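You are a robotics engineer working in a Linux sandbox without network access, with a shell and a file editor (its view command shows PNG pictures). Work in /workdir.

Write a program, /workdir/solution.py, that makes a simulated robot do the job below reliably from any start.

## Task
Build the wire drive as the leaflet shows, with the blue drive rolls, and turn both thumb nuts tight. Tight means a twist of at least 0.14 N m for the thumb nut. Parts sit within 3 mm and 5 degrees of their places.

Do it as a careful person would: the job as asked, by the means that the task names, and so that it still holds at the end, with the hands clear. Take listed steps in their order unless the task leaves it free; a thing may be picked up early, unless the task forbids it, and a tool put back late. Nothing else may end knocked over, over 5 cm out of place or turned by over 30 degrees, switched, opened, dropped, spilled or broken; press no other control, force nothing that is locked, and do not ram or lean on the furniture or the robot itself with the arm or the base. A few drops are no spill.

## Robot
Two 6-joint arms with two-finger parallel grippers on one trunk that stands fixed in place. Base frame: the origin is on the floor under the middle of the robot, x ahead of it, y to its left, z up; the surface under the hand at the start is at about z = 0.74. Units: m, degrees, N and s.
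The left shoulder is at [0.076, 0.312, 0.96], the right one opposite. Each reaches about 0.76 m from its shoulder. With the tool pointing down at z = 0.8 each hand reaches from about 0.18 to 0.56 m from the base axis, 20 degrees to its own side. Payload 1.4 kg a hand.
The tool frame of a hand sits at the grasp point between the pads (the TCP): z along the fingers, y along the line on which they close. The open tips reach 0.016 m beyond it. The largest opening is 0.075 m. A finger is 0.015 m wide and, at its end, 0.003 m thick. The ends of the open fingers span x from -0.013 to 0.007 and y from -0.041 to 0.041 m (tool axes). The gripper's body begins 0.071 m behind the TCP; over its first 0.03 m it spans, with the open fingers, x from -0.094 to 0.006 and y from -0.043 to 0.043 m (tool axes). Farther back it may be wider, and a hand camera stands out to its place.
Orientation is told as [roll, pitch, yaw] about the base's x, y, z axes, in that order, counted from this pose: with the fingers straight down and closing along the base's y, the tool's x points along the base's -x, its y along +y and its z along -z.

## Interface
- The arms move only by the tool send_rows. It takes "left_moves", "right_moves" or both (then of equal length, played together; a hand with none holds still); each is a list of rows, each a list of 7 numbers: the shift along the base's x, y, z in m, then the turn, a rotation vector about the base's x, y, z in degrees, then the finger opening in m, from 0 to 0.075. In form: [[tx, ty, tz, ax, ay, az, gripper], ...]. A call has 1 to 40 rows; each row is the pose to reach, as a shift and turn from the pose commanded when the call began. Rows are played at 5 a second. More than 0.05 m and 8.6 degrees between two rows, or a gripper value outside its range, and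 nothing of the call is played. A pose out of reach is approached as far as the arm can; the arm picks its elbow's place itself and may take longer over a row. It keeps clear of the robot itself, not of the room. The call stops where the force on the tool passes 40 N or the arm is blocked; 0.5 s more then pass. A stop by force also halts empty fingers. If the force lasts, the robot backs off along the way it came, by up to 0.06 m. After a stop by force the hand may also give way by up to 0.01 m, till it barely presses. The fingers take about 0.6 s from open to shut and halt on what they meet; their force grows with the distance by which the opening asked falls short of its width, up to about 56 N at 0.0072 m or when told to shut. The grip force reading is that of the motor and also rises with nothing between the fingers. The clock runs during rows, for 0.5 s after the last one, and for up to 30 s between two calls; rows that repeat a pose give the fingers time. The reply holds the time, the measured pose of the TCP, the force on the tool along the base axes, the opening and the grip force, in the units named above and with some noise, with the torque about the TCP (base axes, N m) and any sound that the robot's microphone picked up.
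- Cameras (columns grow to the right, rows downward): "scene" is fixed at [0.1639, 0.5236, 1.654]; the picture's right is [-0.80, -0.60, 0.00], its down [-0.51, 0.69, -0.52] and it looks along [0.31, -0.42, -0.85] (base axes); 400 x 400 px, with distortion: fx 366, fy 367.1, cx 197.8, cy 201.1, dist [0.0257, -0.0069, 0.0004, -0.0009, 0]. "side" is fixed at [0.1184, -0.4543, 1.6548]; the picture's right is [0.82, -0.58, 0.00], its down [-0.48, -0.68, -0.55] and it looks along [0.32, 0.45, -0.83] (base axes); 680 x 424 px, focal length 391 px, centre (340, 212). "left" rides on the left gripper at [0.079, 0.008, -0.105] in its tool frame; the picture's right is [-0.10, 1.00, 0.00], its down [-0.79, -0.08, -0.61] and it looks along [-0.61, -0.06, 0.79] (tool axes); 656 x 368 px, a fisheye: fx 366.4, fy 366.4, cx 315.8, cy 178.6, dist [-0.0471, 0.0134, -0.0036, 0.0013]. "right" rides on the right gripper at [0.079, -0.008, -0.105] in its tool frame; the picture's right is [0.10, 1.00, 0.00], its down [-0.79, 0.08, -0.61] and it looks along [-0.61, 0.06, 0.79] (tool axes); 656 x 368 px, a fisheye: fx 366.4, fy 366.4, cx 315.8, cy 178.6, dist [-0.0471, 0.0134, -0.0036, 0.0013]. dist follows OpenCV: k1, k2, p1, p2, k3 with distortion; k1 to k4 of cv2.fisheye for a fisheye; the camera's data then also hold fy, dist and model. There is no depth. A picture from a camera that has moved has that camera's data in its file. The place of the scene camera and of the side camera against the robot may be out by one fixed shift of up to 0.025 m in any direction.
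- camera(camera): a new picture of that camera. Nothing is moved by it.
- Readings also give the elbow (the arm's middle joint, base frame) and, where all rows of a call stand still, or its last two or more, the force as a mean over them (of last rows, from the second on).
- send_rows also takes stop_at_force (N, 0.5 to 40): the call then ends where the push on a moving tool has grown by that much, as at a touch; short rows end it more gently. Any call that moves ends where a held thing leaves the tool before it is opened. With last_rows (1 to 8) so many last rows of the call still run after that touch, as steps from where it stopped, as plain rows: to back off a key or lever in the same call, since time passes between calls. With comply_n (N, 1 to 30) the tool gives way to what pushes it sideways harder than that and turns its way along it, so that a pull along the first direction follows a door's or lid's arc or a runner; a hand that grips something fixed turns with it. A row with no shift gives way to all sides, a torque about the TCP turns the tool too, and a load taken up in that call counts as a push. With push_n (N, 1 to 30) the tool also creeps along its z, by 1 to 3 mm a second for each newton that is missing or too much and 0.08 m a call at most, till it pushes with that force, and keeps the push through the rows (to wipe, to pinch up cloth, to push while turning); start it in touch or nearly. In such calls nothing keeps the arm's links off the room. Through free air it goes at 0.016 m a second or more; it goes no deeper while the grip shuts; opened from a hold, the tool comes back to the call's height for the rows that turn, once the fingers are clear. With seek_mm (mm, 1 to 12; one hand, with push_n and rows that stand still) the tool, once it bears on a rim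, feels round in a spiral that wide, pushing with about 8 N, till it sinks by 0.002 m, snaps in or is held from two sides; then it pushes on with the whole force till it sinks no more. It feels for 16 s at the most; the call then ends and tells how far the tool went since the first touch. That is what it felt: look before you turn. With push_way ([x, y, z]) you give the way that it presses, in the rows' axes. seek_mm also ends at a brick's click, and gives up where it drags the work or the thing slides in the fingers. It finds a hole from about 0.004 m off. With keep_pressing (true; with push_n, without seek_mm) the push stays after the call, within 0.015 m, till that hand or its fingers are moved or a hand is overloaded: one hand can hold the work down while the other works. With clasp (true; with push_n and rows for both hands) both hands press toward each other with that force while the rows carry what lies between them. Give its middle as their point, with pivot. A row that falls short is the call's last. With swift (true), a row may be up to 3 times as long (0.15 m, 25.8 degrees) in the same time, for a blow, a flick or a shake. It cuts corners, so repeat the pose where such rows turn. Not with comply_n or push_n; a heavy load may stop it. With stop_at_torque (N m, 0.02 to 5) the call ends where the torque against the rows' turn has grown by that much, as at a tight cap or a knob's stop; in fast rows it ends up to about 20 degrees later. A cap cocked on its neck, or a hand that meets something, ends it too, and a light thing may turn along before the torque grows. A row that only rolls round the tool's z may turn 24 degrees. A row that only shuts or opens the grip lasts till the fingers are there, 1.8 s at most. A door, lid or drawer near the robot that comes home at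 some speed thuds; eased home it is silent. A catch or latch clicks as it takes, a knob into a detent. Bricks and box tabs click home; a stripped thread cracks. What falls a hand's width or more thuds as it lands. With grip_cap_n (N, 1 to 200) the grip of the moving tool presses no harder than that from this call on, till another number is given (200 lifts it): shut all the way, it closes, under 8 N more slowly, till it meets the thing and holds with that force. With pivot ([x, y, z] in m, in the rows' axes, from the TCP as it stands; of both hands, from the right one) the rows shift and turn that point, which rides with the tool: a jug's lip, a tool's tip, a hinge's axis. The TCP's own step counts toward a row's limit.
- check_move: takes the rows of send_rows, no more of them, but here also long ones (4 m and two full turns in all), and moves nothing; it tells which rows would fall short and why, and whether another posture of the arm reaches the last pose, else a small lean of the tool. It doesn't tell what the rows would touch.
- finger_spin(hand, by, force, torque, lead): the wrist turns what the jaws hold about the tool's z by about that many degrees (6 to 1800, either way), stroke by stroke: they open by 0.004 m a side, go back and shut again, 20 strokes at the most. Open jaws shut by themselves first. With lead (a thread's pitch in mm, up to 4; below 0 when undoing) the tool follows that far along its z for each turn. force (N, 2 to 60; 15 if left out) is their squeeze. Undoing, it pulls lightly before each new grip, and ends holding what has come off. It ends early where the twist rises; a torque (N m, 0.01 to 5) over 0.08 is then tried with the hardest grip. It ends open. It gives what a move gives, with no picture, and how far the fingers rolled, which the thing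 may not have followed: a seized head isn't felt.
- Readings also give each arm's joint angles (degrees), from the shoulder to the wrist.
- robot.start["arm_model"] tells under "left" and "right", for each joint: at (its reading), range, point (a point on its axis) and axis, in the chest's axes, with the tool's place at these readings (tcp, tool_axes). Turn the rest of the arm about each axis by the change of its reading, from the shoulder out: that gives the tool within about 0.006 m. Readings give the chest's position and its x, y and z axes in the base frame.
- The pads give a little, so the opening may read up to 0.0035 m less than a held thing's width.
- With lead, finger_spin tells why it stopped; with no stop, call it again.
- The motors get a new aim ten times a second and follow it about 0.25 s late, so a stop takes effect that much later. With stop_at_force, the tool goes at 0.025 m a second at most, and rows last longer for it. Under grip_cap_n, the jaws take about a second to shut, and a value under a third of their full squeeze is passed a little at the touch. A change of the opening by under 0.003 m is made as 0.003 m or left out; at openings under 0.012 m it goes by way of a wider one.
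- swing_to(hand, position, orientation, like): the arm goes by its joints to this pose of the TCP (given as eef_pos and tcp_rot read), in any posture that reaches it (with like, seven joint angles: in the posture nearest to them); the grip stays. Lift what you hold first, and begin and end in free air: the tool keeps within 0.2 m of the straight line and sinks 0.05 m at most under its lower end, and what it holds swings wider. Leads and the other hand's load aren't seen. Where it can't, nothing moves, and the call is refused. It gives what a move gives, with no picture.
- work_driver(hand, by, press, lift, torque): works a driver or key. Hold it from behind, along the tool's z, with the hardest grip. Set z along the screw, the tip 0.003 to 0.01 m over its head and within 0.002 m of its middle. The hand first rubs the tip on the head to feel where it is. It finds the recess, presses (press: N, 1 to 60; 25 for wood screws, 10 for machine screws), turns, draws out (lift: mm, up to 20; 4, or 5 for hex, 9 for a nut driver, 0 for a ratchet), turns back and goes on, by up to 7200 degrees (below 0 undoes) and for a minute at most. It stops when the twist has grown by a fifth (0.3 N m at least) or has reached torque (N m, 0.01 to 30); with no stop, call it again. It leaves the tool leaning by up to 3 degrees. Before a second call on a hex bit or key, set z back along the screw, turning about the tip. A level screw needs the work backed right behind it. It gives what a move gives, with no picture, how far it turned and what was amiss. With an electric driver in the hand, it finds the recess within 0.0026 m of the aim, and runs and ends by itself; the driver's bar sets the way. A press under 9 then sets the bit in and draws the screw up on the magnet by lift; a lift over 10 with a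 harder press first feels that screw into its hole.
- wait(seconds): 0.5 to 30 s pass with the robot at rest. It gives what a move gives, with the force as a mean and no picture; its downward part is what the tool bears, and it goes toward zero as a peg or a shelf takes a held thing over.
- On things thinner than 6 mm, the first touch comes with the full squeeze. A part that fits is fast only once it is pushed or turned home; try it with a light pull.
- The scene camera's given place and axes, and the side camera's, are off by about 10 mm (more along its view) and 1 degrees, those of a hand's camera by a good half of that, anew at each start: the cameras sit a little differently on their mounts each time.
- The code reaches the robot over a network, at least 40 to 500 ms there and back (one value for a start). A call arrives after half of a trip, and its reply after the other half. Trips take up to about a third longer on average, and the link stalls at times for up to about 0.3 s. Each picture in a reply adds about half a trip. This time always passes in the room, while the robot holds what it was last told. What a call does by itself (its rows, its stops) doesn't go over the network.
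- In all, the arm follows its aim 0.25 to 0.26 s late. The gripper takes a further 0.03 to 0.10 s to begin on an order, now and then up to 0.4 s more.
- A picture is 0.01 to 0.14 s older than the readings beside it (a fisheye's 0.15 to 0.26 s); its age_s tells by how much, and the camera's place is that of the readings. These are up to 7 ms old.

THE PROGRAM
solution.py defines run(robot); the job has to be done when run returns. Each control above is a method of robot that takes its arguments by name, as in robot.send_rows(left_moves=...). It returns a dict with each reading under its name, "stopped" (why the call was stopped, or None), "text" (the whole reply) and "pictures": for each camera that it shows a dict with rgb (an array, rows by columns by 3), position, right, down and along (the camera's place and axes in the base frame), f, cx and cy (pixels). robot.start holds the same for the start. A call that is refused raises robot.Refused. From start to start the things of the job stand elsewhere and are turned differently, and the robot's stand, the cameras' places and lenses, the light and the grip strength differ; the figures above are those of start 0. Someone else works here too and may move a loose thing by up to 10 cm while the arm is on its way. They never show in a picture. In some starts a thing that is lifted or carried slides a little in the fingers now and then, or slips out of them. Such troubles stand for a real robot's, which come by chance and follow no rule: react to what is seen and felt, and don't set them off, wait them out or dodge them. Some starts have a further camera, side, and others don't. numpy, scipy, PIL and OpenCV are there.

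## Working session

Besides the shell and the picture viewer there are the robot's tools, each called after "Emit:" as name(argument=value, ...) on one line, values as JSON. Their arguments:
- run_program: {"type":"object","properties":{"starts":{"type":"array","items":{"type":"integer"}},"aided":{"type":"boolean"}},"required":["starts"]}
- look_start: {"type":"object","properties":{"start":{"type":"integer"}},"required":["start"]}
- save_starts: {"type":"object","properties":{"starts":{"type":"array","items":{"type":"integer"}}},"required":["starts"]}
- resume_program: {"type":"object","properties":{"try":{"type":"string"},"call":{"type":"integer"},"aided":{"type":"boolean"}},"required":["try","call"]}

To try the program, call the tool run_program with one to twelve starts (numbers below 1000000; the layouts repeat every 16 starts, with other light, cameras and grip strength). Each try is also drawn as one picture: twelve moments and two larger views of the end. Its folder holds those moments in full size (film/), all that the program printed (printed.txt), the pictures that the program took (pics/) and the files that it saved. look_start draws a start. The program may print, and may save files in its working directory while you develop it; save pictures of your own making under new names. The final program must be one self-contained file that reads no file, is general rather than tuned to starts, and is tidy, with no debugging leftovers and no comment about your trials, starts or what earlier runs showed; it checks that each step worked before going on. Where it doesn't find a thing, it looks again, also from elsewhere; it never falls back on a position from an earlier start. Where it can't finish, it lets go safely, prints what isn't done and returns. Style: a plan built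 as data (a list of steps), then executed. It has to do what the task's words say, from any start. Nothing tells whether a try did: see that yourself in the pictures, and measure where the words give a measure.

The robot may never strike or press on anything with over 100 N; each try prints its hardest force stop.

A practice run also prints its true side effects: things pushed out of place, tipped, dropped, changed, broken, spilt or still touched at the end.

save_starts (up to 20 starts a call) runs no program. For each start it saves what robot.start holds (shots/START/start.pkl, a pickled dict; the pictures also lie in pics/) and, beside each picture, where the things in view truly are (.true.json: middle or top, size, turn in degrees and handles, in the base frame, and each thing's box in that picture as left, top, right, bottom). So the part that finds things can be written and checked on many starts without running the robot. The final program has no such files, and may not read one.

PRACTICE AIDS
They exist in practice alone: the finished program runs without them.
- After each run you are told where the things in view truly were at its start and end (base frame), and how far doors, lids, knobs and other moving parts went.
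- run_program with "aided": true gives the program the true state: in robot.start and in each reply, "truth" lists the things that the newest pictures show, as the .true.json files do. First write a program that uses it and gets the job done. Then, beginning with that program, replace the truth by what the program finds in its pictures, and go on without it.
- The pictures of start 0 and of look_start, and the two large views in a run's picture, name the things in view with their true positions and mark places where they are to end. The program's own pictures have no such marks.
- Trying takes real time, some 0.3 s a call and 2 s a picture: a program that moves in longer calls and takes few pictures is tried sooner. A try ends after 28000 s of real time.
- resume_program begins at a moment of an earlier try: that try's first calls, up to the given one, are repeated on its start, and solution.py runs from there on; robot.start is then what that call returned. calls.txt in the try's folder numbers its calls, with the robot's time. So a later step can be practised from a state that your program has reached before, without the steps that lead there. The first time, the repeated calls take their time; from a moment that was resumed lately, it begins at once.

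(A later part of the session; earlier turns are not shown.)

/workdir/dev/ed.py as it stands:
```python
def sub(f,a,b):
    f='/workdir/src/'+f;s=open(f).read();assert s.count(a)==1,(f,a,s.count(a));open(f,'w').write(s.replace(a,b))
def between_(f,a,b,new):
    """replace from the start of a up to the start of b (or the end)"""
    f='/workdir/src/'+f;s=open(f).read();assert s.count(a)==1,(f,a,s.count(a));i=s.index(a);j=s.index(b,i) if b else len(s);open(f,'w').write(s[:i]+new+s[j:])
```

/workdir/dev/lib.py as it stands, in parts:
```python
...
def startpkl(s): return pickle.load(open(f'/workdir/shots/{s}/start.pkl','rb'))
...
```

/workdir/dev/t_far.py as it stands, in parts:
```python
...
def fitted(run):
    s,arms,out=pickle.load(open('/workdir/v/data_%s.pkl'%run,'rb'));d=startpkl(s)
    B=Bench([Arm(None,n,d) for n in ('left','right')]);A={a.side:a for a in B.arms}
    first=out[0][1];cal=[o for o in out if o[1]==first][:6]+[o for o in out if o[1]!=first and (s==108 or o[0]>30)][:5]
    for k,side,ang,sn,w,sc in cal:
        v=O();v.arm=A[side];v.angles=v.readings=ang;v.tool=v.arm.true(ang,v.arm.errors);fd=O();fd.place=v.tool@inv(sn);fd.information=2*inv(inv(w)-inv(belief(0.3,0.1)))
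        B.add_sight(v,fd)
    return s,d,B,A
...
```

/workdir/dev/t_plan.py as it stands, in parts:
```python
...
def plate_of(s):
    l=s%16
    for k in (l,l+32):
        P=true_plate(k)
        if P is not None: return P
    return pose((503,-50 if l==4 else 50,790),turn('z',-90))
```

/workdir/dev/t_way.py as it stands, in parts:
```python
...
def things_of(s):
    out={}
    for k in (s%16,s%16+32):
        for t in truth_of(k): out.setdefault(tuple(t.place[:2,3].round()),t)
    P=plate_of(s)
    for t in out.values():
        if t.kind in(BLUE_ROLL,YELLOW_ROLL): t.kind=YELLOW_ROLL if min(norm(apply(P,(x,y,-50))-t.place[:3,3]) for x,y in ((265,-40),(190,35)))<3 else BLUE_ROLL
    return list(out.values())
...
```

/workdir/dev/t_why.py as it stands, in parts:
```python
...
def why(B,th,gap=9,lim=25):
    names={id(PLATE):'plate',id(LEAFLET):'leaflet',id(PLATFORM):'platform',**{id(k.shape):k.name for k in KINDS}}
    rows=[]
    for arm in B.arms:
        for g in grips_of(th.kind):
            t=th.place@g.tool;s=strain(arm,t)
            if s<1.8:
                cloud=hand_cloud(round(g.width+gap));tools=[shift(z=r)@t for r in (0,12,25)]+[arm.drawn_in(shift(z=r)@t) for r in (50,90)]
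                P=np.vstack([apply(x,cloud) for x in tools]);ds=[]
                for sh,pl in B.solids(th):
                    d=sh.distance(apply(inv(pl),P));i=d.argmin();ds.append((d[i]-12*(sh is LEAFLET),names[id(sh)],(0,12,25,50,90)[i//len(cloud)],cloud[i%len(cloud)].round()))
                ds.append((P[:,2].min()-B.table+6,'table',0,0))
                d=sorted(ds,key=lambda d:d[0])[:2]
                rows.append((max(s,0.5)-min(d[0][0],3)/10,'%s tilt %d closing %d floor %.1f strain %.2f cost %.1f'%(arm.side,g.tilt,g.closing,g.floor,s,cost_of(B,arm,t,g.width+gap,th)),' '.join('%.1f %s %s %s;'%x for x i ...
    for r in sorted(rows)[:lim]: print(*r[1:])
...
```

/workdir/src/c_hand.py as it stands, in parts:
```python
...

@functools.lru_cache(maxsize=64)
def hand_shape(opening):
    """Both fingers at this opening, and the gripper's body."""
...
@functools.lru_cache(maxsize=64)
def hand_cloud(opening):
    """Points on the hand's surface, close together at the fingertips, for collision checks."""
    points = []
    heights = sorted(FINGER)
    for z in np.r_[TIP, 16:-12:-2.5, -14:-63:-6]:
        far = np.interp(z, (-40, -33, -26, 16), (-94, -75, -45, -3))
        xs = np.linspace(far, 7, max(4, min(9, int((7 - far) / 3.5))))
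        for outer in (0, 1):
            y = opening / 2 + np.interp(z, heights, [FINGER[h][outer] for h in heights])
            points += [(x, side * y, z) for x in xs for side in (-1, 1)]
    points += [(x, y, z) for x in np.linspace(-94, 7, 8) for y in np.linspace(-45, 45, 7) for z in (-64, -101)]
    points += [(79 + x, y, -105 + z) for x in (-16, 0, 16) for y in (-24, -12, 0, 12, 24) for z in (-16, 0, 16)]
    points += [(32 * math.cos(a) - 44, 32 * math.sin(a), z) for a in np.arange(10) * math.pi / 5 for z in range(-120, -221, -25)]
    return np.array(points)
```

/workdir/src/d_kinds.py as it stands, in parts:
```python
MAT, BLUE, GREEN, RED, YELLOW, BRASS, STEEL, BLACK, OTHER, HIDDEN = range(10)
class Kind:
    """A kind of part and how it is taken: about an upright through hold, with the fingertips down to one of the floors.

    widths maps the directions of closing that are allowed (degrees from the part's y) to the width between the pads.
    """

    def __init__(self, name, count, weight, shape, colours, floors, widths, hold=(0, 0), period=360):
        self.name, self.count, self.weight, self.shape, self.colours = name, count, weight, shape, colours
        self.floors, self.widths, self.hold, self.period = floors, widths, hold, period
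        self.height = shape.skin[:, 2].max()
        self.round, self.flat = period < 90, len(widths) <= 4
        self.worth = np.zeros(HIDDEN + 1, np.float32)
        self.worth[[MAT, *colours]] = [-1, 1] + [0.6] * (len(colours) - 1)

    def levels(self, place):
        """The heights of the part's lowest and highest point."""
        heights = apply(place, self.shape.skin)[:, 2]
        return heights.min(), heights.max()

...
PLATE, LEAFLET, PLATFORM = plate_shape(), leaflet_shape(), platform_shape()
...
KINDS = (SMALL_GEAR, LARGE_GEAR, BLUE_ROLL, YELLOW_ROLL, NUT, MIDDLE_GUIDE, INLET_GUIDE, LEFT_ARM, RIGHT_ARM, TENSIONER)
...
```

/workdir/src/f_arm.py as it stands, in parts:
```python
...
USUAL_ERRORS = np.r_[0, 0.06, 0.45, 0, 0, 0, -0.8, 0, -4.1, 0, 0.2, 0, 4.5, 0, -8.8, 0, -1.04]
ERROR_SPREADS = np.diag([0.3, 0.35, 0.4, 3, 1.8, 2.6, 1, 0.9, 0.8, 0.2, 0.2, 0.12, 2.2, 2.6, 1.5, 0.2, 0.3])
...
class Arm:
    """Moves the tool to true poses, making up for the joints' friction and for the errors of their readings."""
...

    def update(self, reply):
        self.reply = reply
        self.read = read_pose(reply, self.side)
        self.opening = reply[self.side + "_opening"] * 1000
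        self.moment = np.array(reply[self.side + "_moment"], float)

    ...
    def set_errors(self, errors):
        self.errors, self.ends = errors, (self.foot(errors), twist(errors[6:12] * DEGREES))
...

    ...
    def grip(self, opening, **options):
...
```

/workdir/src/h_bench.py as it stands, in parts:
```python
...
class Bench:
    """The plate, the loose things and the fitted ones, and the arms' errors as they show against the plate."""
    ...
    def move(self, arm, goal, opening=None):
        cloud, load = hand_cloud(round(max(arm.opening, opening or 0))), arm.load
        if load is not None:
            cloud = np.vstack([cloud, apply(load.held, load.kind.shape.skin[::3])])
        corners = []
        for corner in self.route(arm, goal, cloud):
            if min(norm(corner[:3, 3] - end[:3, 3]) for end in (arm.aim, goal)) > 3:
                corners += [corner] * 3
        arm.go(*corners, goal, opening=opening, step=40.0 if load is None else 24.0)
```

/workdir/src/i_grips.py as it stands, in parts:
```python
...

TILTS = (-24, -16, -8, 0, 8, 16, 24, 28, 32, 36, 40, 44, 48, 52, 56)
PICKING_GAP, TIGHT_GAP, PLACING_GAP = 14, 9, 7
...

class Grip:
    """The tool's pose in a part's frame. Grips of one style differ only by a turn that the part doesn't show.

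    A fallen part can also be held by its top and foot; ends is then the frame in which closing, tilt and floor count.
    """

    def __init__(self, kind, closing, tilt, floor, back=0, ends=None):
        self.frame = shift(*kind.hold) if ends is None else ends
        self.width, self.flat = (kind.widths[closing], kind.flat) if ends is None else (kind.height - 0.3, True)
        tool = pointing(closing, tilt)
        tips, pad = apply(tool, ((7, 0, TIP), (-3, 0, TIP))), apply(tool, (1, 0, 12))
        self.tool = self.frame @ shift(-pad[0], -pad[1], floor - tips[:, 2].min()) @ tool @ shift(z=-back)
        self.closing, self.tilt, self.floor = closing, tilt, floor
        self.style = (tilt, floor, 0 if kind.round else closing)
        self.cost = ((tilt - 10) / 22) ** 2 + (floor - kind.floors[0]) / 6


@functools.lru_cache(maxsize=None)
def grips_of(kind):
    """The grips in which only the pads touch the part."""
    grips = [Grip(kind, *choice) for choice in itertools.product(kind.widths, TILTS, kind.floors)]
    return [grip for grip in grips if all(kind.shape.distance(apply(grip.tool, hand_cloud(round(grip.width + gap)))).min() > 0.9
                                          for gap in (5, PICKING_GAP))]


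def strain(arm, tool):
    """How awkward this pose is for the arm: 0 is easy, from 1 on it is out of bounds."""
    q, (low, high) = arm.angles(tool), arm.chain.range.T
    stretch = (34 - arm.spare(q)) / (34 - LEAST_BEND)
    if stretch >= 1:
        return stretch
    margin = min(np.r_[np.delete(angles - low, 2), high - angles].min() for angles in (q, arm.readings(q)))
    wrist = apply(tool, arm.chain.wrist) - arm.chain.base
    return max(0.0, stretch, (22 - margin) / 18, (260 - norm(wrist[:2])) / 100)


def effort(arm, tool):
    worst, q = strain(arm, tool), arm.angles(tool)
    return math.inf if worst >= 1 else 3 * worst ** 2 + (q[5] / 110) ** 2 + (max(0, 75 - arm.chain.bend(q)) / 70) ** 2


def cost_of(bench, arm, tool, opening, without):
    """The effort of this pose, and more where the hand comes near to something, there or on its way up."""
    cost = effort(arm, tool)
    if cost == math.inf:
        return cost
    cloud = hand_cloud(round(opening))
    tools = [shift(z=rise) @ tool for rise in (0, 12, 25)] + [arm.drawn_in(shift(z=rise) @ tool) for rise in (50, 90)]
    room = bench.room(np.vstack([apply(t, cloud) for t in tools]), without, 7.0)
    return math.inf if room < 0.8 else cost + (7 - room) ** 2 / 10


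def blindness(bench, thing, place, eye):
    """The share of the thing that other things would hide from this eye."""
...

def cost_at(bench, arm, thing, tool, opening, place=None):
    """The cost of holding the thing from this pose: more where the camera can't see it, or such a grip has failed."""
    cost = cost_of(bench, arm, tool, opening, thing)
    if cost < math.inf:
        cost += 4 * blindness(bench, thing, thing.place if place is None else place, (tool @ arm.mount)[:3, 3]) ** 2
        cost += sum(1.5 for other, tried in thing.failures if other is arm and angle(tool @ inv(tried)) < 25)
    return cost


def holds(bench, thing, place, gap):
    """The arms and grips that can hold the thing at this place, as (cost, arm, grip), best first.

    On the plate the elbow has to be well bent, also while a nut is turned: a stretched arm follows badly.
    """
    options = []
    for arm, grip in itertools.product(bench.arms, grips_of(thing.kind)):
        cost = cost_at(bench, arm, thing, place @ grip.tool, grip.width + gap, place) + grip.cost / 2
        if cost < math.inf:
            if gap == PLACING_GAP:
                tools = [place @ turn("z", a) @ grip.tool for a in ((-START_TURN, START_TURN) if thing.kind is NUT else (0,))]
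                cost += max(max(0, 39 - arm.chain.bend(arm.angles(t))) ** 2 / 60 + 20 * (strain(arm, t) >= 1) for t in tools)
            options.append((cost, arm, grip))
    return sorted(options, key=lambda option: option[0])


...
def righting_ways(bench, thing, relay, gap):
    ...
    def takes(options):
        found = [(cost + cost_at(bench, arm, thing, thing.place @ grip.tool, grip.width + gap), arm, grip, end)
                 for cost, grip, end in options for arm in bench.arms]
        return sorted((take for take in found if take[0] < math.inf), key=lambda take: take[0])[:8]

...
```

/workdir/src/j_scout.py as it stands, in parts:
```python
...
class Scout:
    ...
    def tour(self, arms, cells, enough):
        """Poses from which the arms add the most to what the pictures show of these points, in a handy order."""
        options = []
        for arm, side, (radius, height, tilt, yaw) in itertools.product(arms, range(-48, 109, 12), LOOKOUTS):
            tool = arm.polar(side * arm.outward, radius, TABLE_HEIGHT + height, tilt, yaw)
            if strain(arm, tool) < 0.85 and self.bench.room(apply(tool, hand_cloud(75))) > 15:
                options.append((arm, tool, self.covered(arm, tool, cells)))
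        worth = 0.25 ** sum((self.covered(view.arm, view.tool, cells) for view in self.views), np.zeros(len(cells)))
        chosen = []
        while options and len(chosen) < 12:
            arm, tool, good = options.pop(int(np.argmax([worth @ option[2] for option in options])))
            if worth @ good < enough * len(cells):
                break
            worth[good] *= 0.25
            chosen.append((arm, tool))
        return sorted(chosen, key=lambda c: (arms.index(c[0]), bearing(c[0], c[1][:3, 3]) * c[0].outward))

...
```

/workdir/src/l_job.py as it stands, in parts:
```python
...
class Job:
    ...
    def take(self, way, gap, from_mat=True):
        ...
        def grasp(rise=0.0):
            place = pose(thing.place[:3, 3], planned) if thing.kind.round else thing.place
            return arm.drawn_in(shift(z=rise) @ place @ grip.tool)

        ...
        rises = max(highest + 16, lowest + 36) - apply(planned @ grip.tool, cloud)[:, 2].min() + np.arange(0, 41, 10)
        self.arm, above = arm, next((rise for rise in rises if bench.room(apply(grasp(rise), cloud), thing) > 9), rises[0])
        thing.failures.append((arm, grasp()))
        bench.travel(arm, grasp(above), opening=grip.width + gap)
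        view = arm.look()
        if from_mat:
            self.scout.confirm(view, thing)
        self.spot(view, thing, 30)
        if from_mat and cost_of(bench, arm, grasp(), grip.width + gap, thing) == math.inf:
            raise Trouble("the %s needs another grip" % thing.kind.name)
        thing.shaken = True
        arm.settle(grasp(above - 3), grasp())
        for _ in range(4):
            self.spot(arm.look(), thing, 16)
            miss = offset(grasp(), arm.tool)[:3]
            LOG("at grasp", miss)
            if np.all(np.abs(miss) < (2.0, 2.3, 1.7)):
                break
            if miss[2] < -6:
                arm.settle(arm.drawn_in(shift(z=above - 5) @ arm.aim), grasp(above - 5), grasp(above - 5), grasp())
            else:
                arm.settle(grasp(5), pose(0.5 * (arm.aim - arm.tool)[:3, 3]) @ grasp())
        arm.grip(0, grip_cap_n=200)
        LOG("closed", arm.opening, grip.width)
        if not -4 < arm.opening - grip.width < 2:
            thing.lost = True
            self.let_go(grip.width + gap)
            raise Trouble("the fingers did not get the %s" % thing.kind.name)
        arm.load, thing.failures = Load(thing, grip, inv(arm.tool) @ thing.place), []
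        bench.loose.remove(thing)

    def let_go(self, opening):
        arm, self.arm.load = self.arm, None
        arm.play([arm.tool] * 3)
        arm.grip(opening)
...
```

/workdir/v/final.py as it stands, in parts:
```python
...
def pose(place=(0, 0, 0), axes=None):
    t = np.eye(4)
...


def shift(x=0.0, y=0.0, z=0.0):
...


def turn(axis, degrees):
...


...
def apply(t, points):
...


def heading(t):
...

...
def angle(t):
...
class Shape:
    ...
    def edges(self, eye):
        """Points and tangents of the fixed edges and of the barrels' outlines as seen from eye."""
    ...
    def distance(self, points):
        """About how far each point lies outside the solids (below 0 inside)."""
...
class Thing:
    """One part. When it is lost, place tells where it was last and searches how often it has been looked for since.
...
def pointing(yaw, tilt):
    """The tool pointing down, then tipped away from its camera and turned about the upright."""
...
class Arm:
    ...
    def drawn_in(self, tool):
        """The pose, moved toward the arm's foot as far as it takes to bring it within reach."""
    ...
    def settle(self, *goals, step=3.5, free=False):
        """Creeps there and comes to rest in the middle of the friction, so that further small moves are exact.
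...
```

```bash
cd /workdir/dev; python3 - <<'E'
from ed import *
sub('c_hand.py','''def hand_cloud(opening):
    """Points on the hand's surface, close together at the fingertips, for collision checks."""''','''def hand_cloud(opening, side=0):
    """Points on the surface of the left (1) or right (-1) hand, close together at the fingertips, for collision checks."""''')
sub('c_hand.py','''            points += [(x, side * y, z) for x in xs for side in (-1, 1)]''','''            points += [(x, sign * y, z) for x in xs for sign in (-1, 1)]''')
sub('c_hand.py','''    points += [(79 + x, y, -105 + z) for x in (-16, 0, 16) for y in (-24, -12, 0, 12, 24) for z in (-16, 0, 16)]
''','''    points += list(apply(shift(88, 9 * side, -118) @ turn("y", -38), list(itertools.product((-11, 0, 11), repeat=3))))
    points += [(x, 9 * side, -115) for x in range(0, 80, 15)]
''')
sub('c_hand.py','''@functools.lru_cache(maxsize=64)
def hand_cloud''','''@functools.lru_cache(maxsize=None)
def hand_cloud''')
sub('f_arm.py','''    def update(self, reply):''','''    def cloud(self, opening):
        return hand_cloud(round(opening), self.outward)

    def update(self, reply):''')
sub('h_bench.py','hand_cloud(round(max(arm.opening, opening or 0)))','arm.cloud(max(arm.opening, opening or 0))')
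sub('i_grips.py','cloud = hand_cloud(round(opening))','cloud = arm.cloud(opening)')
sub('j_scout.py','apply(tool, hand_cloud(75))','apply(tool, arm.cloud(75))')
sub('l_job.py','hand_cloud(round(grip.width + gap))','arm.cloud(grip.width + gap)')
sub('i_grips.py','48, 52, 56)','48, 52, 56, 60, 64)')
E
cat > t_mc.py <<'E'
"""Random layouts like the sixteen; how often is there no grip?"""
from t_why import *
from collections import defaultdict
def mid_of(k):
    sk=k.shape.skin;c=(sk.min(0)+sk.max(0))/2
    return np.array([0,29.2,0]) if k is TENSIONER else c*(1,1,0)
D=defaultdict(list)
for s in range(16):
    P=plate_of(s);T=things_of(s)
    for k in KINDS:
        ms=sorted((apply(inv(P)@t.place,mid_of(k))[:2] for t in T if t.kind is k),key=lambda m:abs(m[0]))
        for i,m in enumerate(ms): D[k,i].append(m)
d0=startpkl(0);ARMS=[Arm(None,n,d0) for n in ('left','right')]
def layout(seed):
    r=np.random.default_rng(seed);B=Bench(ARMS)
    B.plate=[pose((503,50,790),turn('z',-90)),pose((503,-50,790),turn('z',-90)),pose((391.7,-319.9,790),turn('z',-135)),pose((391.7,319.9,790),turn('z',-45))][r.choice(4,p=(.7,.15,.08,.07))]
    for a in ARMS: a.set_errors(USUAL_ERRORS+ERROR_SPREADS[:,3]*np.clip(r.normal(),-2.1,2.1))
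    B.loose=[Thing(YELLOW_ROLL,B.plate@shift(x,y,TABLE)) for x,y in ((265,-40),(190,35))]
    for (k,i),v in sorted(D.items(),key=lambda o:-o[0][0].shape.radius):
        if k is YELLOW_ROLL: continue
        while True:
            m=v[r.integers(len(v))]+r.uniform(-25,25,2);T=B.plate@shift(*m,TABLE)@turn('z',r.uniform(-40,40))@pose(-mid_of(k))
            mm=apply(B.plate,(*m,0))
            if min(norm((mm-a.chain.base)[:2]) for a in ARMS)>690: continue
            sk=apply(T,k.shape.skin[::3])
            if PLATE.distance(apply(inv(B.plate),sk*(1,1,0)+(0,0,785))).min()<-2 or PLATE.distance(apply(inv(B.plate),sk)).min()<2: continue
            if all(t.kind.shape.distance(apply(inv(t.place),sk)).min()>22 for t in B.loose): break
        B.loose.append(Thing(k,T))
    for n in range(1000):
        B.leaflet=B.plate@shift(r.uniform(-150,100),r.uniform(175,265)+n/5,TABLE)@turn('z',r.uniform(-13,13))
        if all(LEAFLET.distance(apply(inv(B.leaflet),apply(t.place,t.kind.shape.skin[::5]))).min()>20 for t in B.loose): break
    B.bare=apply(B.plate,[(x,y,TABLE) for x in range(-280,281,40) for y in range(-160,161,40)])
    return B
def walk(B,upto=15):
    for st in PLAN[:upto]:
        if st.action=='tighten': continue
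        things=[t for t in B.loose if t.kind is st.kind]
        best=[]
        for t in things:
            for gap in (PICKING_GAP,TIGHT_GAP):
                if h:=holds(B,t,t.place,gap): break
            best.append((h[0][0]+(gap==TIGHT_GAP)*0.5 if h else math.inf,h[0] if h else None,t))
        c,h,t=min(best,key=lambda o:o[0]);yield st,c,h,t
        B.loose.remove(t);B.fitted[st.label]=Thing(st.kind,st.seat)
if __name__=='__main__':
    for seed in eval(sys.argv[1]):
        B=layout(seed);o=[]
        for st,c,h,t in walk(B):
            if c>6: o.append('%s %.1f at %s %.0f %s'%(st.label,c,(inv(B.plate)@t.place)[:2,3].round(),heading(inv(B.plate)@t.place),'' if h is None else '%s tilt %d cl %d'%(h[1].side,h[2].tilt,h[2].closing)))
        print(seed,B.plate[:2,3],[round(a.errors[3],1) for a in ARMS],' | '.join(o),flush=True)
E
sed -i 's/cloud=hand_cloud(round(g.width+gap))/cloud=arm.cloud(g.width+gap)/' t_why.py
python3 t_why.py 050_start135 11 RIGHT_ARM | head -8; export OMP_NUM_THREADS=1 OPENBLAS_NUM_THREADS=1; (timeout 560 python3 t_mc.py "range(0,200,2)" > ../v/mc_a.txt & timeout 560 python3 t_mc.py "range(1,200,2)" > ../v/mc_b.txt; wait); cat ../v/mc_?.txt | wc -l; cat ../v/mc_?.txt | sed 's/np.float64//g' | grep " at " | sort -n
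```

```text
plate [504.08  48.   790.44] leaflet [754.33 163.22 740.06] -99.08193621441703 [array([-2.87, -7.49]), array([ 3.95, 21.82])]
[673.52 199.94 738.12] -77.78973098415666
left tilt 44 closing 90 floor 30.0 strain 0.23 cost 0.6 5.7 inlet guide 0 [ 103.   -2. -120.]; 7.8 plate 0 [  90.   -2. -103.];
left tilt 44 closing 90 floor 33.5 strain 0.24 cost 0.8 5.3 inlet guide 0 [ 103.   -2. -120.]; 11.3 plate 0 [  90.   -2. -103.];
left tilt 48 closing 90 floor 33.5 strain 0.00 cost 2.6 2.1 plate 0 [  97.   -2. -111.]; 4.0 inlet guide 12 [ 103.   -2. -120.];
left tilt 48 closing 90 floor 30.0 strain 0.00 cost inf -0.6 plate 0 [ 103.   -2. -120.]; 4.3 inlet guide 12 [ 103.   -2. -120.];
left tilt 64 closing 90 floor 30.0 strain 0.00 cost inf -0.9 plate 25 [  86.   -2. -133.]; 4.4 inlet guide 50 [  95.   -2. -127.];
left tilt 60 closing 90 floor 33.5 strain 0.00 cost inf -1.0 plate 12 [  95.   -2. -127.]; 2.3 inlet guide 25 [  86.   -2. -133.];
65
2 [503.  50.] [(-1.6), (-1.2)] right tensioner 7.1 at [103.  26.] -12 right tilt -24 cl 30
3 [503.  50.] [(-6.3), (1.3)] inlet guide inf at [-106.   54.] -40 
4 [391.7 319.9] [(-0.5), (5.0)] right large gear inf at [-151. -145.] 37 
9 [ 391.7 -319.9] [(0.7), (-5.0)] left pressure arm inf at [-295.  206.] 29 
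13 [ 391.7 -319.9] [(-6.3), (2.9)] right thumb nut inf at [ 346. -149.] -34 
24 [503.  50.] [(1.0), (-3.5)] inlet guide inf at [-118.   76.] -10  | right tensioner inf at [91. 76.] -37 
28 [ 391.7 -319.9] [(0.4), (-0.7)] right thumb nut inf at [ 308. -142.] 8 
31 [ 391.7 -319.9] [(0.8), (1.8)] right blue roll inf at [ 259. -121.] 36  | right thumb nut inf at [ 299. -169.] 16 
35 [503.  50.] [(2.3), (3.5)] right tensioner inf at [67. 82.] -11 
38 [503.  50.] [(0.4), (0.8)] middle guide inf at [-101.  -44.] 37 
41 [391.7 319.9] [(0.8), (-0.0)] left large gear inf at [-191. -107.] -26  | right large gear inf at [-281. -155.] 30 
46 [ 391.7 -319.9] [(3.7), (-0.8)] right blue roll inf at [201. -70.] -4  | left pressure arm inf at [-318.  151.] 10 
51 [391.7 319.9] [(-1.9), (0.2)] right large gear inf at [-274. -158.] -26 
55 [503. -50.] [(-6.3), (-0.9)] left pressure arm inf at [-188.  225.] 16 
58 [503.  50.] [(0.3), (-6.3)] middle guide inf at [-89. -66.] 15 
64 [391.7 319.9] [(-0.5), (-4.3)] right large gear inf at [-273. -133.] -36  | inlet guide inf at [-235.  -80.] 5 
66 [ 391.7 -319.9] [(-1.6), (-1.5)] right thumb nut inf at [ 281. -181.] 7 
```

```bash
cd /workdir/dev; cat > t_mc2.py <<'E'
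from t_mc import *
for seed in eval(sys.argv[1]):
    B=layout(seed)
    for st,c,h,t in walk(B):
        if c>7:
            p=apply(t.place,(*t.kind.hold,0));print('==',seed,st.label,c,'base',p[:2].round(),'radius',[round(norm((p-a.chain.base)[:2])) for a in ARMS],'plate',apply(inv(B.plate),p)[:2].round(),round(heading(inv(B.plate)@t.place)),flush=True);why(B,t,9,3)
E
export OMP_NUM_THREADS=1 OPENBLAS_NUM_THREADS=1; (python3 t_mc2.py "(3,24,35,38,58,9,55,46)" > ../v/mc_a.txt & python3 t_mc2.py "(4,13,28,31,41,51,64,66)" > ../v/mc_b.txt; wait); cat ../v/mc_?.txt | cut -c1-170
```

```text
== 3 inlet guide inf base [557. 156.] radius [518, 674] plate [-106.   54.] -40
left tilt 36 closing 180 floor 25.0 strain 0.34 cost inf -3.4 plate 0 [  7. -19.  -6.]; 6.1 small gear 0 [  90.   -2. -103.];
left tilt 32 closing 180 floor 25.0 strain 0.62 cost inf -2.9 plate 0 [  7. -19.  -6.]; 15.6 small gear 0 [  90.   -2. -103.];
left tilt 40 closing 180 floor 25.0 strain 0.13 cost inf -4.1 plate 0 [  7. -13.  -9.]; -3.7 small gear 0 [  90.   -2. -103.];
== 24 inlet guide inf base [579. 168.] radius [535, 699] plate [-118.   76.] -10
left tilt 0 closing 180 floor 20.0 strain 1.77 cost inf 23.7 plate 0 [  7. -11.  18.]; 26.0 table 0 0;
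left tilt 24 closing 0 floor 20.0 strain 1.78 cost inf 13.8 plate 0 [-30. -13. -12.]; 26.0 table 0 0;
left tilt 16 closing 0 floor 20.0 strain 1.80 cost inf 9.3 plate 0 [-30. -13. -12.]; 26.0 table 0 0;
== 24 right tensioner inf base [579. -41.] radius [621, 580] plate [91. 76.] -37
right tilt 60 closing 210 floor 11.0 strain 0.00 cost inf -1.8 plate 12 [-10.  17.   8.]; 2.6 table 0 0;
right tilt 60 closing 210 floor 15.7 strain 0.00 cost inf -1.8 plate 12 [-10.  17.   8.]; 7.2 right pressure arm 12 [-13.  17.   6.];
left tilt 32 closing 90 floor 11.0 strain 0.56 cost inf -1.6 right pressure arm 0 [  7.  15. -64.]; -0.9 plate 0 [  7. -14. -26.];
== 35 right tensioner inf base [585. -17.] radius [614, 597] plate [67. 82.] -11
right tilt 60 closing 195 floor 15.7 strain 0.71 cost inf -0.2 plate 0 [-13.  22. -14.]; 5.4 right pressure arm 0 [-32.  27. -26.];
left tilt 36 closing 90 floor 11.0 strain 0.00 cost inf -3.4 right pressure arm 12 [  7.  16. -56.]; -3.4 plate 0 [  7. -14. -20.];
right tilt 36 closing 90 floor 11.0 strain 0.02 cost inf -3.4 right pressure arm 12 [  7.  16. -56.]; -3.4 plate 0 [  7. -14. -20.];
== 38 middle guide inf base [459. 151.] radius [426, 603] plate [-101.  -44.] 37
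left tilt 48 closing 0 floor 20.0 strain 0.00 cost inf -0.8 plate 12 [ -3. -14.  18.]; 26.0 table 0 0;
left tilt 44 closing 0 floor 25.0 strain 0.00 cost inf -1.1 plate 0 [-13. -16.   6.]; 31.0 table 0 0;
left tilt 48 closing 0 floor 25.0 strain 0.00 cost inf -1.2 plate 12 [ -3. -14.  18.]; 31.0 table 0 0;
== 58 middle guide inf base [437. 139.] radius [410, 578] plate [-89. -66.] 15
left tilt 56 closing 0 floor 20.0 strain 0.00 cost inf -2.0 plate 12 [-3. 11. 16.]; 22.5 inlet guide 0 [  90.   20. -103.];
left tilt 60 closing 0 floor 20.0 strain 0.00 cost inf -2.1 plate 12 [-3. 11. 18.]; 11.6 table 0 0;
left tilt 60 closing 90 floor 20.0 strain 0.00 cost inf -2.1 plate 12 [ -3. -19.  16.]; 11.6 table 0 0;
== 9 left pressure arm inf base [ 752. -229.] radius [871, 695] plate [-319.  190.] 29
== 55 left pressure arm inf base [719. 164.] radius [672, 805] plate [-214.  216.] 16
left tilt 64 closing 90 floor 33.5 strain 1.10 cost inf 8.5 right pressure arm 0 [  90.    9. -103.]; 13.4 table 0 0;
left tilt 64 closing 90 floor 30.0 strain 1.12 cost inf 8.5 right pressure arm 0 [  90.    9. -103.]; 9.9 table 0 0;
== 46 right blue roll inf base [ 200. -412.] radius [726, 179] plate [201. -70.] -4
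right tilt -8 closing 165 floor 2.0 strain 0.42 cost inf 1.9 platform 0 [  73.    2. -116.]; 5.6 plate 0 [-94. -30. -64.];
right tilt -16 closing 180 floor 2.0 strain 0.44 cost inf 1.1 platform 0 [  73.    2. -116.]; 4.1 plate 0 [-94. -28. -62.];
right tilt 0 closing 165 floor 2.0 strain 0.58 cost inf 1.2 platform 25 [  7.  48. -56.]; 8.0 table 0 0;
== 46 left pressure arm inf base [ 737. -177.] radius [828, 688] plate [-345.  144.] 10
== 4 right large gear inf base [183. 324.] radius [125, 636] plate [-151. -145.] 37
left tilt -16 closing 0 floor 10.2 strain 0.46 cost inf -1.0 platform 0 [  90.   -2. -103.]; -0.5 plate 0 [-94.  37. -44.];
left tilt -16 closing 15 floor 10.2 strain 0.43 cost inf -1.0 platform 0 [  90.   -2. -103.]; 7.7 inlet guide 0 [-45.  29. -26.];
left tilt -24 closing 15 floor 10.2 strain 0.22 cost inf -1.6 plate 0 [-94.   0. -64.]; 0.5 platform 90 [ 7. 18. 18.];
== 13 right thumb nut inf base [  41. -459.] radius [759, 160] plate [ 346. -149.] -34
right tilt -24 closing 135 floor 3.5 strain 0.26 cost inf 3.6 platform 25 [  7.  45. -64.]; 9.5 table 0 0;
right tilt -24 closing 120 floor 3.5 strain 0.09 cost inf -0.2 platform 0 [  90.    2. -103.]; 9.5 table 0 0;
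right tilt -24 closing 30 floor 3.5 strain 0.04 cost inf -1.3 platform 0 [  90.  -20. -103.]; 9.5 table 0 0;
== 28 right thumb nut inf base [  73. -438.] radius [738, 138] plate [ 308. -142.] 8
right tilt -24 closing 30 floor 3.5 strain 0.10 cost inf -2.0 platform 90 [  7. -17.  14.]; 9.5 table 0 0;
right tilt -24 closing 45 floor 3.5 strain 0.08 cost inf -2.5 platform 90 [ 7. 21. 11.]; 9.5 table 0 0;
right tilt -24 closing 15 floor 3.5 strain 0.15 cost inf -6.0 platform 90 [  7. -22.   8.]; 9.5 table 0 0;
== 31 right blue roll inf base [ 123. -417.] radius [720, 133] plate [ 259. -121.] 36
right tilt -24 closing 15 floor 2.0 strain 0.18 cost inf -16.4 platform 90 [ 7. 31. -4.]; 8.0 table 0 0;
right tilt -24 closing 0 floor 2.0 strain 0.26 cost inf -17.3 platform 90 [  7. -31.  -6.]; 8.0 table 0 0;
right tilt -16 closing 15 floor 2.0 strain 0.38 cost inf -17.9 platform 90 [ 7. 25. -6.]; 8.0 table 0 0;
== 31 right thumb nut inf base [  61. -412.] radius [712, 112] plate [ 299. -169.] 16
right tilt -24 closing 30 floor 3.5 strain 0.35 cost inf -18.6 platform 90 [ 7. 24. -6.]; 9.5 table 0 0;
right tilt -16 closing 30 floor 3.5 strain 0.56 cost inf -20.6 platform 90 [ 7. 25. -9.]; 9.5 table 0 0;
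right tilt -24 closing 15 floor 3.5 strain 0.36 cost inf -22.5 platform 90 [  7. -25.  -9.]; 9.5 table 0 0;
== 41 left large gear inf base [181. 379.] radius [145, 690] plate [-191. -107.] -26
left tilt -16 closing 75 floor 10.2 strain 0.30 cost inf -1.0 platform 0 [  90.   -2. -103.]; 2.8 plate 0 [-94. -38. -50.];
left tilt -16 closing 60 floor 10.2 strain 0.39 cost inf -1.7 platform 90 [  7. -18.  18.]; 3.7 plate 0 [-94. -18. -50.];
left tilt -24 closing 60 floor 10.2 strain 0.20 cost inf -2.2 platform 90 [  7. -18.  18.]; -1.6 plate 0 [-94. -15. -64.];
== 41 right large gear inf base [ 84. 409.] radius [112, 709] plate [-281. -155.] 30
left tilt -24 closing 105 floor 10.2 strain 0.36 cost inf -22.4 platform 90 [  7. -15.  -2.]; 16.2 table 0 0;
left tilt -16 closing 105 floor 10.2 strain 0.57 cost inf -24.4 platform 90 [  7. -15.  -4.]; 16.2 table 0 0;
left tilt -24 closing 120 floor 10.2 strain 0.41 cost inf -26.1 platform 90 [ 7. 22. -6.]; 16.2 table 0 0;
== 51 right large gear inf base [ 86. 402.] radius [105, 702] plate [-274. -158.] -26
left tilt -24 closing 150 floor 10.2 strain 0.41 cost inf -26.1 platform 90 [  7. -16.  -6.]; 16.2 table 0 0;
left tilt -24 closing 165 floor 10.2 strain 0.44 cost inf -26.1 platform 90 [  7. -16.  -6.]; 16.2 table 0 0;
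left tilt -24 closing 180 floor 10.2 strain 0.50 cost inf -26.1 platform 90 [ 7. 16. -6.]; 16.2 table 0 0;
== 64 right large gear inf base [104. 419.] radius [128, 721] plate [-273. -133.] -36
left tilt -24 closing 165 floor 10.2 strain 0.21 cost inf -16.6 platform 90 [  7. -20.   4.]; 16.2 table 0 0;
left tilt -16 closing 165 floor 10.2 strain 0.42 cost inf -17.3 platform 90 [  7. -20.   1.]; 16.2 table 0 0;
left tilt -24 closing 180 floor 10.2 strain 0.27 cost inf -17.8 platform 90 [ 7. 20.  4.]; 16.2 table 0 0;
== 64 inlet guide inf base [169. 430.] radius [170, 738] plate [-235.  -80.] 5
left tilt -24 closing 0 floor 20.0 strain 0.55 cost inf -14.7 platform 90 [  7. -17.   1.]; 26.0 table 0 0;
left tilt -24 closing 0 floor 25.0 strain 0.55 cost inf -14.7 platform 90 [  7. -17.   1.]; 28.5 plate 0 [-94. -15. -64.];
left tilt -24 closing 180 floor 20.0 strain 0.57 cost inf -20.7 platform 25 [  7.  45. -64.]; 26.0 table 0 0;
== 66 right thumb nut inf base [  65. -391.] radius [691, 91] plate [ 281. -181.] 7
left tilt 56 closing 15 floor 3.5 strain 0.42 cost inf -26.4 platform 50 [-31. -21. -56.]; 6.8 table 0 0;
left tilt 56 closing 30 floor 3.5 strain 0.00 cost inf -26.4 platform 50 [-31. -21. -56.]; 6.8 table 0 0;
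left tilt 56 closing 45 floor 3.5 strain 0.00 cost inf -26.4 platform 50 [-31. -21. -56.]; 6.8 table 0 0;
```

```bash
cd /workdir/dev; python3 - <<'E'
from ed import *
between_('i_grips.py','class Grip:','def strain(','''class Grip:
    """The tool's pose in a part's frame. Grips of one style differ only by a turn that the part doesn't show.

    A block can also be held askew, by two of its edges. A slanted grip comes and goes along the fingers.
    A fallen part can also be held by its top and foot; ends is then the frame in which closing, tilt and floor count.
    """

    def __init__(self, kind, closing, tilt, floor, back=0, ends=None, slanted=False):
        self.frame = shift(*kind.hold) if ends is None else ends
        self.width, self.flat = (kind.width(closing), kind.flat and closing in kind.widths) if ends is None else (kind.height - 0.3, True)
        tool = pointing(closing, tilt)
        tips, pad = apply(tool, ((7, 0, TIP), (-3, 0, TIP))), apply(tool, (1, 0, 12))
        self.tool = self.frame @ shift(-pad[0], -pad[1], floor - tips[:, 2].min()) @ tool @ shift(z=-back)
        self.closing, self.tilt, self.floor, self.slanted = closing, tilt, floor, slanted
        self.style = (tilt, floor, back, 0 if kind.round else closing)
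        self.cost = ((tilt - 10) / 22) ** 2 + (floor - kind.floors[0]) / 6 + 3 * slanted


def raised(tool, rise, slanted):
    """The tool lifted by this much. Slanted, it first backs out, as from under the plate's rim."""
    return pose(tool[:3, 2] * (-2, -2, 0) * min(rise, 12) * slanted + (0, 0, rise)) @ tool


def clears(kind, grip, gaps):
    """Tells whether only the pads touch the part."""
    tools = [raised(grip.tool, rise, True) for rise in ((0, 4, 8, 12, 20) if grip.slanted else (0,))]
    return all(kind.shape.distance(apply(tool, hand_cloud(round(grip.width + gap)))).min() > 0.9 for tool in tools for gap in gaps)


@functools.lru_cache(maxsize=None)
def grips_of(kind):
    grips = [Grip(kind, *choice) for choice in itertools.product(kind.widths, TILTS, kind.floors)]
    return [grip for grip in grips if clears(kind, grip, (5, PICKING_GAP))]


@functools.lru_cache(maxsize=None)
def odd_grips(kind):
    """Grips that do only to move a part out of an awkward place."""
    choices = list(itertools.product((*kind.widths, *kind.skews), TILTS, kind.floors))
    grips = [Grip(kind, *choice) for choice in choices if choice[0] in kind.skews]
    grips += [Grip(kind, *choice, back=2, slanted=True) for choice in choices if choice[1] >= 24]
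    return [grip for grip in grips if clears(kind, grip, (5, TIGHT_GAP))]


''')
sub('i_grips.py','def cost_of(bench, arm, tool, opening, without):','def cost_of(bench, arm, tool, opening, without, slanted=False):')
sub('i_grips.py','tools = [shift(z=rise) @ tool for rise in (0, 12, 25)] + [arm.drawn_in(shift(z=rise) @ tool) for rise in (50, 90)]',
 'tools = [raised(tool, rise, slanted) for rise in (0, 6, 12, 25)] + [arm.drawn_in(raised(tool, rise, slanted)) for rise in (50, 90)]')
between_('i_grips.py','def cost_at(','def holds(','''def cost_at(bench, arm, thing, place, grip, gap):
    """The cost of holding the thing at this place: more where the camera can't see it, or such a grip has failed."""
    tool = place @ grip.tool
    cost = cost_of(bench, arm, tool, grip.width + gap, thing, grip.slanted)
    if cost < math.inf:
        cost += 4 * blindness(bench, thing, place, (tool @ arm.mount)[:3, 3]) ** 2
        cost += sum(1.5 for other, tried in thing.failures if other is arm and angle(tool @ inv(tried)) < 25)
    return cost


''')
sub('i_grips.py','''    options = []
    for arm, grip in itertools.product(bench.arms, grips_of(thing.kind)):
        cost = cost_at(bench, arm, thing, place @ grip.tool, grip.width + gap, place) + grip.cost / 2
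''','''    options, grips = [], grips_of(thing.kind) + (odd_grips(thing.kind) if gap == TIGHT_GAP and not thing.fallen else [])
    for arm, grip in itertools.product(bench.arms, grips):
        cost = cost_at(bench, arm, thing, place, grip, gap) + grip.cost / 2
''')
sub('i_grips.py','cost_at(bench, arm, thing, thing.place @ grip.tool, grip.width + gap)','cost_at(bench, arm, thing, thing.place, grip, gap)')
sub('d_kinds.py','''    widths maps the directions of closing that are allowed (degrees from the part's y) to the width between the pads.
''','''    widths maps the directions of closing (degrees from the part's y) to the width between the pads; skews lie near a block's diagonals.
''')
sub('d_kinds.py','''        self.worth = np.zeros(HIDDEN''','''        self.skews = [a for a in range(0, 360, 15) if a not in widths and self.width(a) > 0.96 * math.hypot(widths[0], widths[90])]
        self.worth = np.zeros(HIDDEN''')
sub('d_kinds.py','''    def levels(self, place):''','''    def width(self, closing):
        return self.widths.get(closing, np.abs(turn("z", closing)[0, :2]) @ (self.widths[0], self.widths[90]))

    def levels(self, place):''')
sub('l_job.py','return arm.drawn_in(shift(z=rise) @ place @ grip.tool)','return arm.drawn_in(raised(place @ grip.tool, rise, grip.slanted))')
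sub('l_job.py','cost_of(bench, arm, grasp(), grip.width + gap, thing) == math.inf','cost_of(bench, arm, grasp(), grip.width + gap, thing, grip.slanted) == math.inf')
sub('l_job.py','arm.settle(grasp(above - 3), grasp())','arm.settle(grasp(above - 3), grasp(12), grasp())')
sub('l_job.py','arm.settle(arm.drawn_in(shift(z=above - 5) @ arm.aim), grasp(above - 5), grasp(above - 5), grasp())','arm.settle(arm.drawn_in(raised(arm.aim, above - 5, grip.slanted)), grasp(above - 5), grasp(above - 5), grasp(12), grasp())')
sub('l_job.py','''        bench.loose.remove(thing)

''','''        bench.loose.remove(thing)
        if grip.slanted:
            arm.go(raised(arm.aim, 4, True), raised(arm.aim, 12, True), step=4)

''')
s=open('t_mc.py').read()
s=s.replace("if min(norm((mm-a.chain.base)[:2]) for a in ARMS)>690: continue","if min(norm((mm-a.chain.base)[:2]) for a in ARMS)>690 or PLATFORM.distance(np.array([(*mm[:2],860)]))[0]<45: continue")
s=s.replace("'%s tilt %d cl %d'%(h[1].side,h[2].tilt,h[2].closing)","'%s tilt %d cl %d %s'%(h[1].side,h[2].tilt,h[2].closing,'ODD'*(h[2] in odd_grips(st.kind))+' slanted'*h[2].slanted)").replace("if c>6:","if c>6 or h[2] in odd_grips(st.kind):")
open('t_mc.py','w').write(s)
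s=open('t_why.py').read()
s=s.replace("for g in grips_of(th.kind):","for g in grips_of(th.kind)+odd_grips(th.kind):").replace("tools=[shift(z=r)@t for r in (0,12,25)]+[arm.drawn_in(shift(z=r)@t) for r in (50,90)]","tools=[raised(t,r,g.slanted) for r in (0,12,25)]+[arm.drawn_in(raised(t,r,g.slanted)) for r in (50,90)]").replace("g.width+gap,th))","g.width+gap,th,g.slanted))+' slanted'*g.slanted")
open('t_why.py','w').write(s)
E
python3 - <<'E'
from lib import *
for k in KINDS:
    t=time.time();o=odd_grips(k);print(k.name,len(grips_of(k)),len(o),sum(g.slanted for g in o),k.skews,sorted({g.closing for g in o if not g.slanted}),'%.1fs'%(time.time()-t))
E
export OMP_NUM_THREADS=1 OPENBLAS_NUM_THREADS=1; (timeout 540 python3 t_mc.py "[24,38,58,46]+list(range(100,300,2))" > ../v/mc_a.txt & timeout 540 python3 t_mc.py "[3,35,9,55]+list(range(101,300,2))" > ../v/mc_b.txt; wait); cat ../v/mc_?.txt | wc -l; cat ../v/mc_?.txt | sed 's/np.float64//g' | grep " at " | sort -n
```

```text
small gear 408 264 264 [] [] 0.8s
large gear 408 264 264 [] [] 0.8s
blue drive roll 408 264 264 [] [] 0.6s
yellow drive roll 408 264 264 [] [] 0.6s
thumb nut 408 264 264 [] [] 0.6s
middle guide 136 760 352 [45, 60, 75, 105, 120, 135, 225, 240, 255, 285, 300, 315] [45, 60, 75, 105, 120, 135, 225, 240, 255, 285, 300, 315] 1.0s
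inlet guide 68 378 204 [45, 60, 120, 135, 225, 240, 300, 315] [45, 60, 120, 135, 225, 240, 300, 315] 1.3s
left pressure arm 136 536 264 [60, 75, 105, 120, 240, 255, 285, 300] [60, 75, 105, 120, 240, 255, 285, 300] 3.3s
right pressure arm 136 536 264 [60, 75, 105, 120, 240, 255, 285, 300] [60, 75, 105, 120, 240, 255, 285, 300] 2.2s
tensioner 656 460 460 [] [] 1.5s
55
3 [503.  50.] [(-6.3), (1.3)] inlet guide 2.9 at [-106.   54.] -40 left tilt 48 cl 45 ODD
9 [ 391.7 -319.9] [(0.7), (-5.0)] left pressure arm 4.7 at [-295.  206.] 29 right tilt 64 cl 120 ODD
24 [503.  50.] [(1.0), (-3.5)] inlet guide 1.2 at [-118.   76.] -10 left tilt 28 cl 45 ODD | right tensioner inf at [91. 76.] -37 
35 [503.  50.] [(2.3), (3.5)] right tensioner inf at [67. 82.] -11 
38 [503.  50.] [(0.4), (0.8)] middle guide 3.6 at [-101.  -44.] 37 left tilt 44 cl 315 ODD
46 [ 391.7 -319.9] [(3.7), (-0.8)] left pressure arm 3.0 at [-318.  151.] 10 right tilt 56 cl 120 ODD
55 [503. -50.] [(-6.3), (-0.9)] left pressure arm 7.8 at [-188.  225.] 16 left tilt 64 cl 90 ODD slanted
58 [503.  50.] [(0.3), (-6.3)] middle guide 1.0 at [-89. -66.] 15 left tilt 32 cl 45 ODD
101 [391.7 319.9] [(-6.1), (1.8)] middle guide 4.3 at [-72. -73.] -10 right tilt 48 cl 105 ODD
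103 [503.  50.] [(-3.8), (1.9)] inlet guide 4.3 at [-94.  72.] -24 left tilt 24 cl 135 ODD
108 [ 391.7 -319.9] [(0.2), (6.0)] left pressure arm 3.5 at [-338.   95.] -2 right tilt 60 cl 120 ODD
120 [ 391.7 -319.9] [(2.8), (0.1)] right tensioner 7.0 at [100.  30.] -24 right tilt 56 cl 210 
125 [ 391.7 -319.9] [(-6.3), (-0.6)] left pressure arm 3.1 at [-372.   81.] 23 right tilt 56 cl 120 ODD
129 [503.  50.] [(-5.2), (-1.0)] inlet guide 1.4 at [-112.   86.] -15 left tilt 32 cl 45 ODD
137 [ 391.7 -319.9] [(-2.2), (-1.9)] left pressure arm 3.3 at [-302.  152.] -1 right tilt 56 cl 120 ODD
138 [503.  50.] [(-1.9), (-4.1)] right tensioner inf at [57. 88.] -13 
139 [503.  50.] [(-4.5), (-0.8)] small gear 7.6 at [-92.  75.] -30 left tilt 24 cl 150 
```

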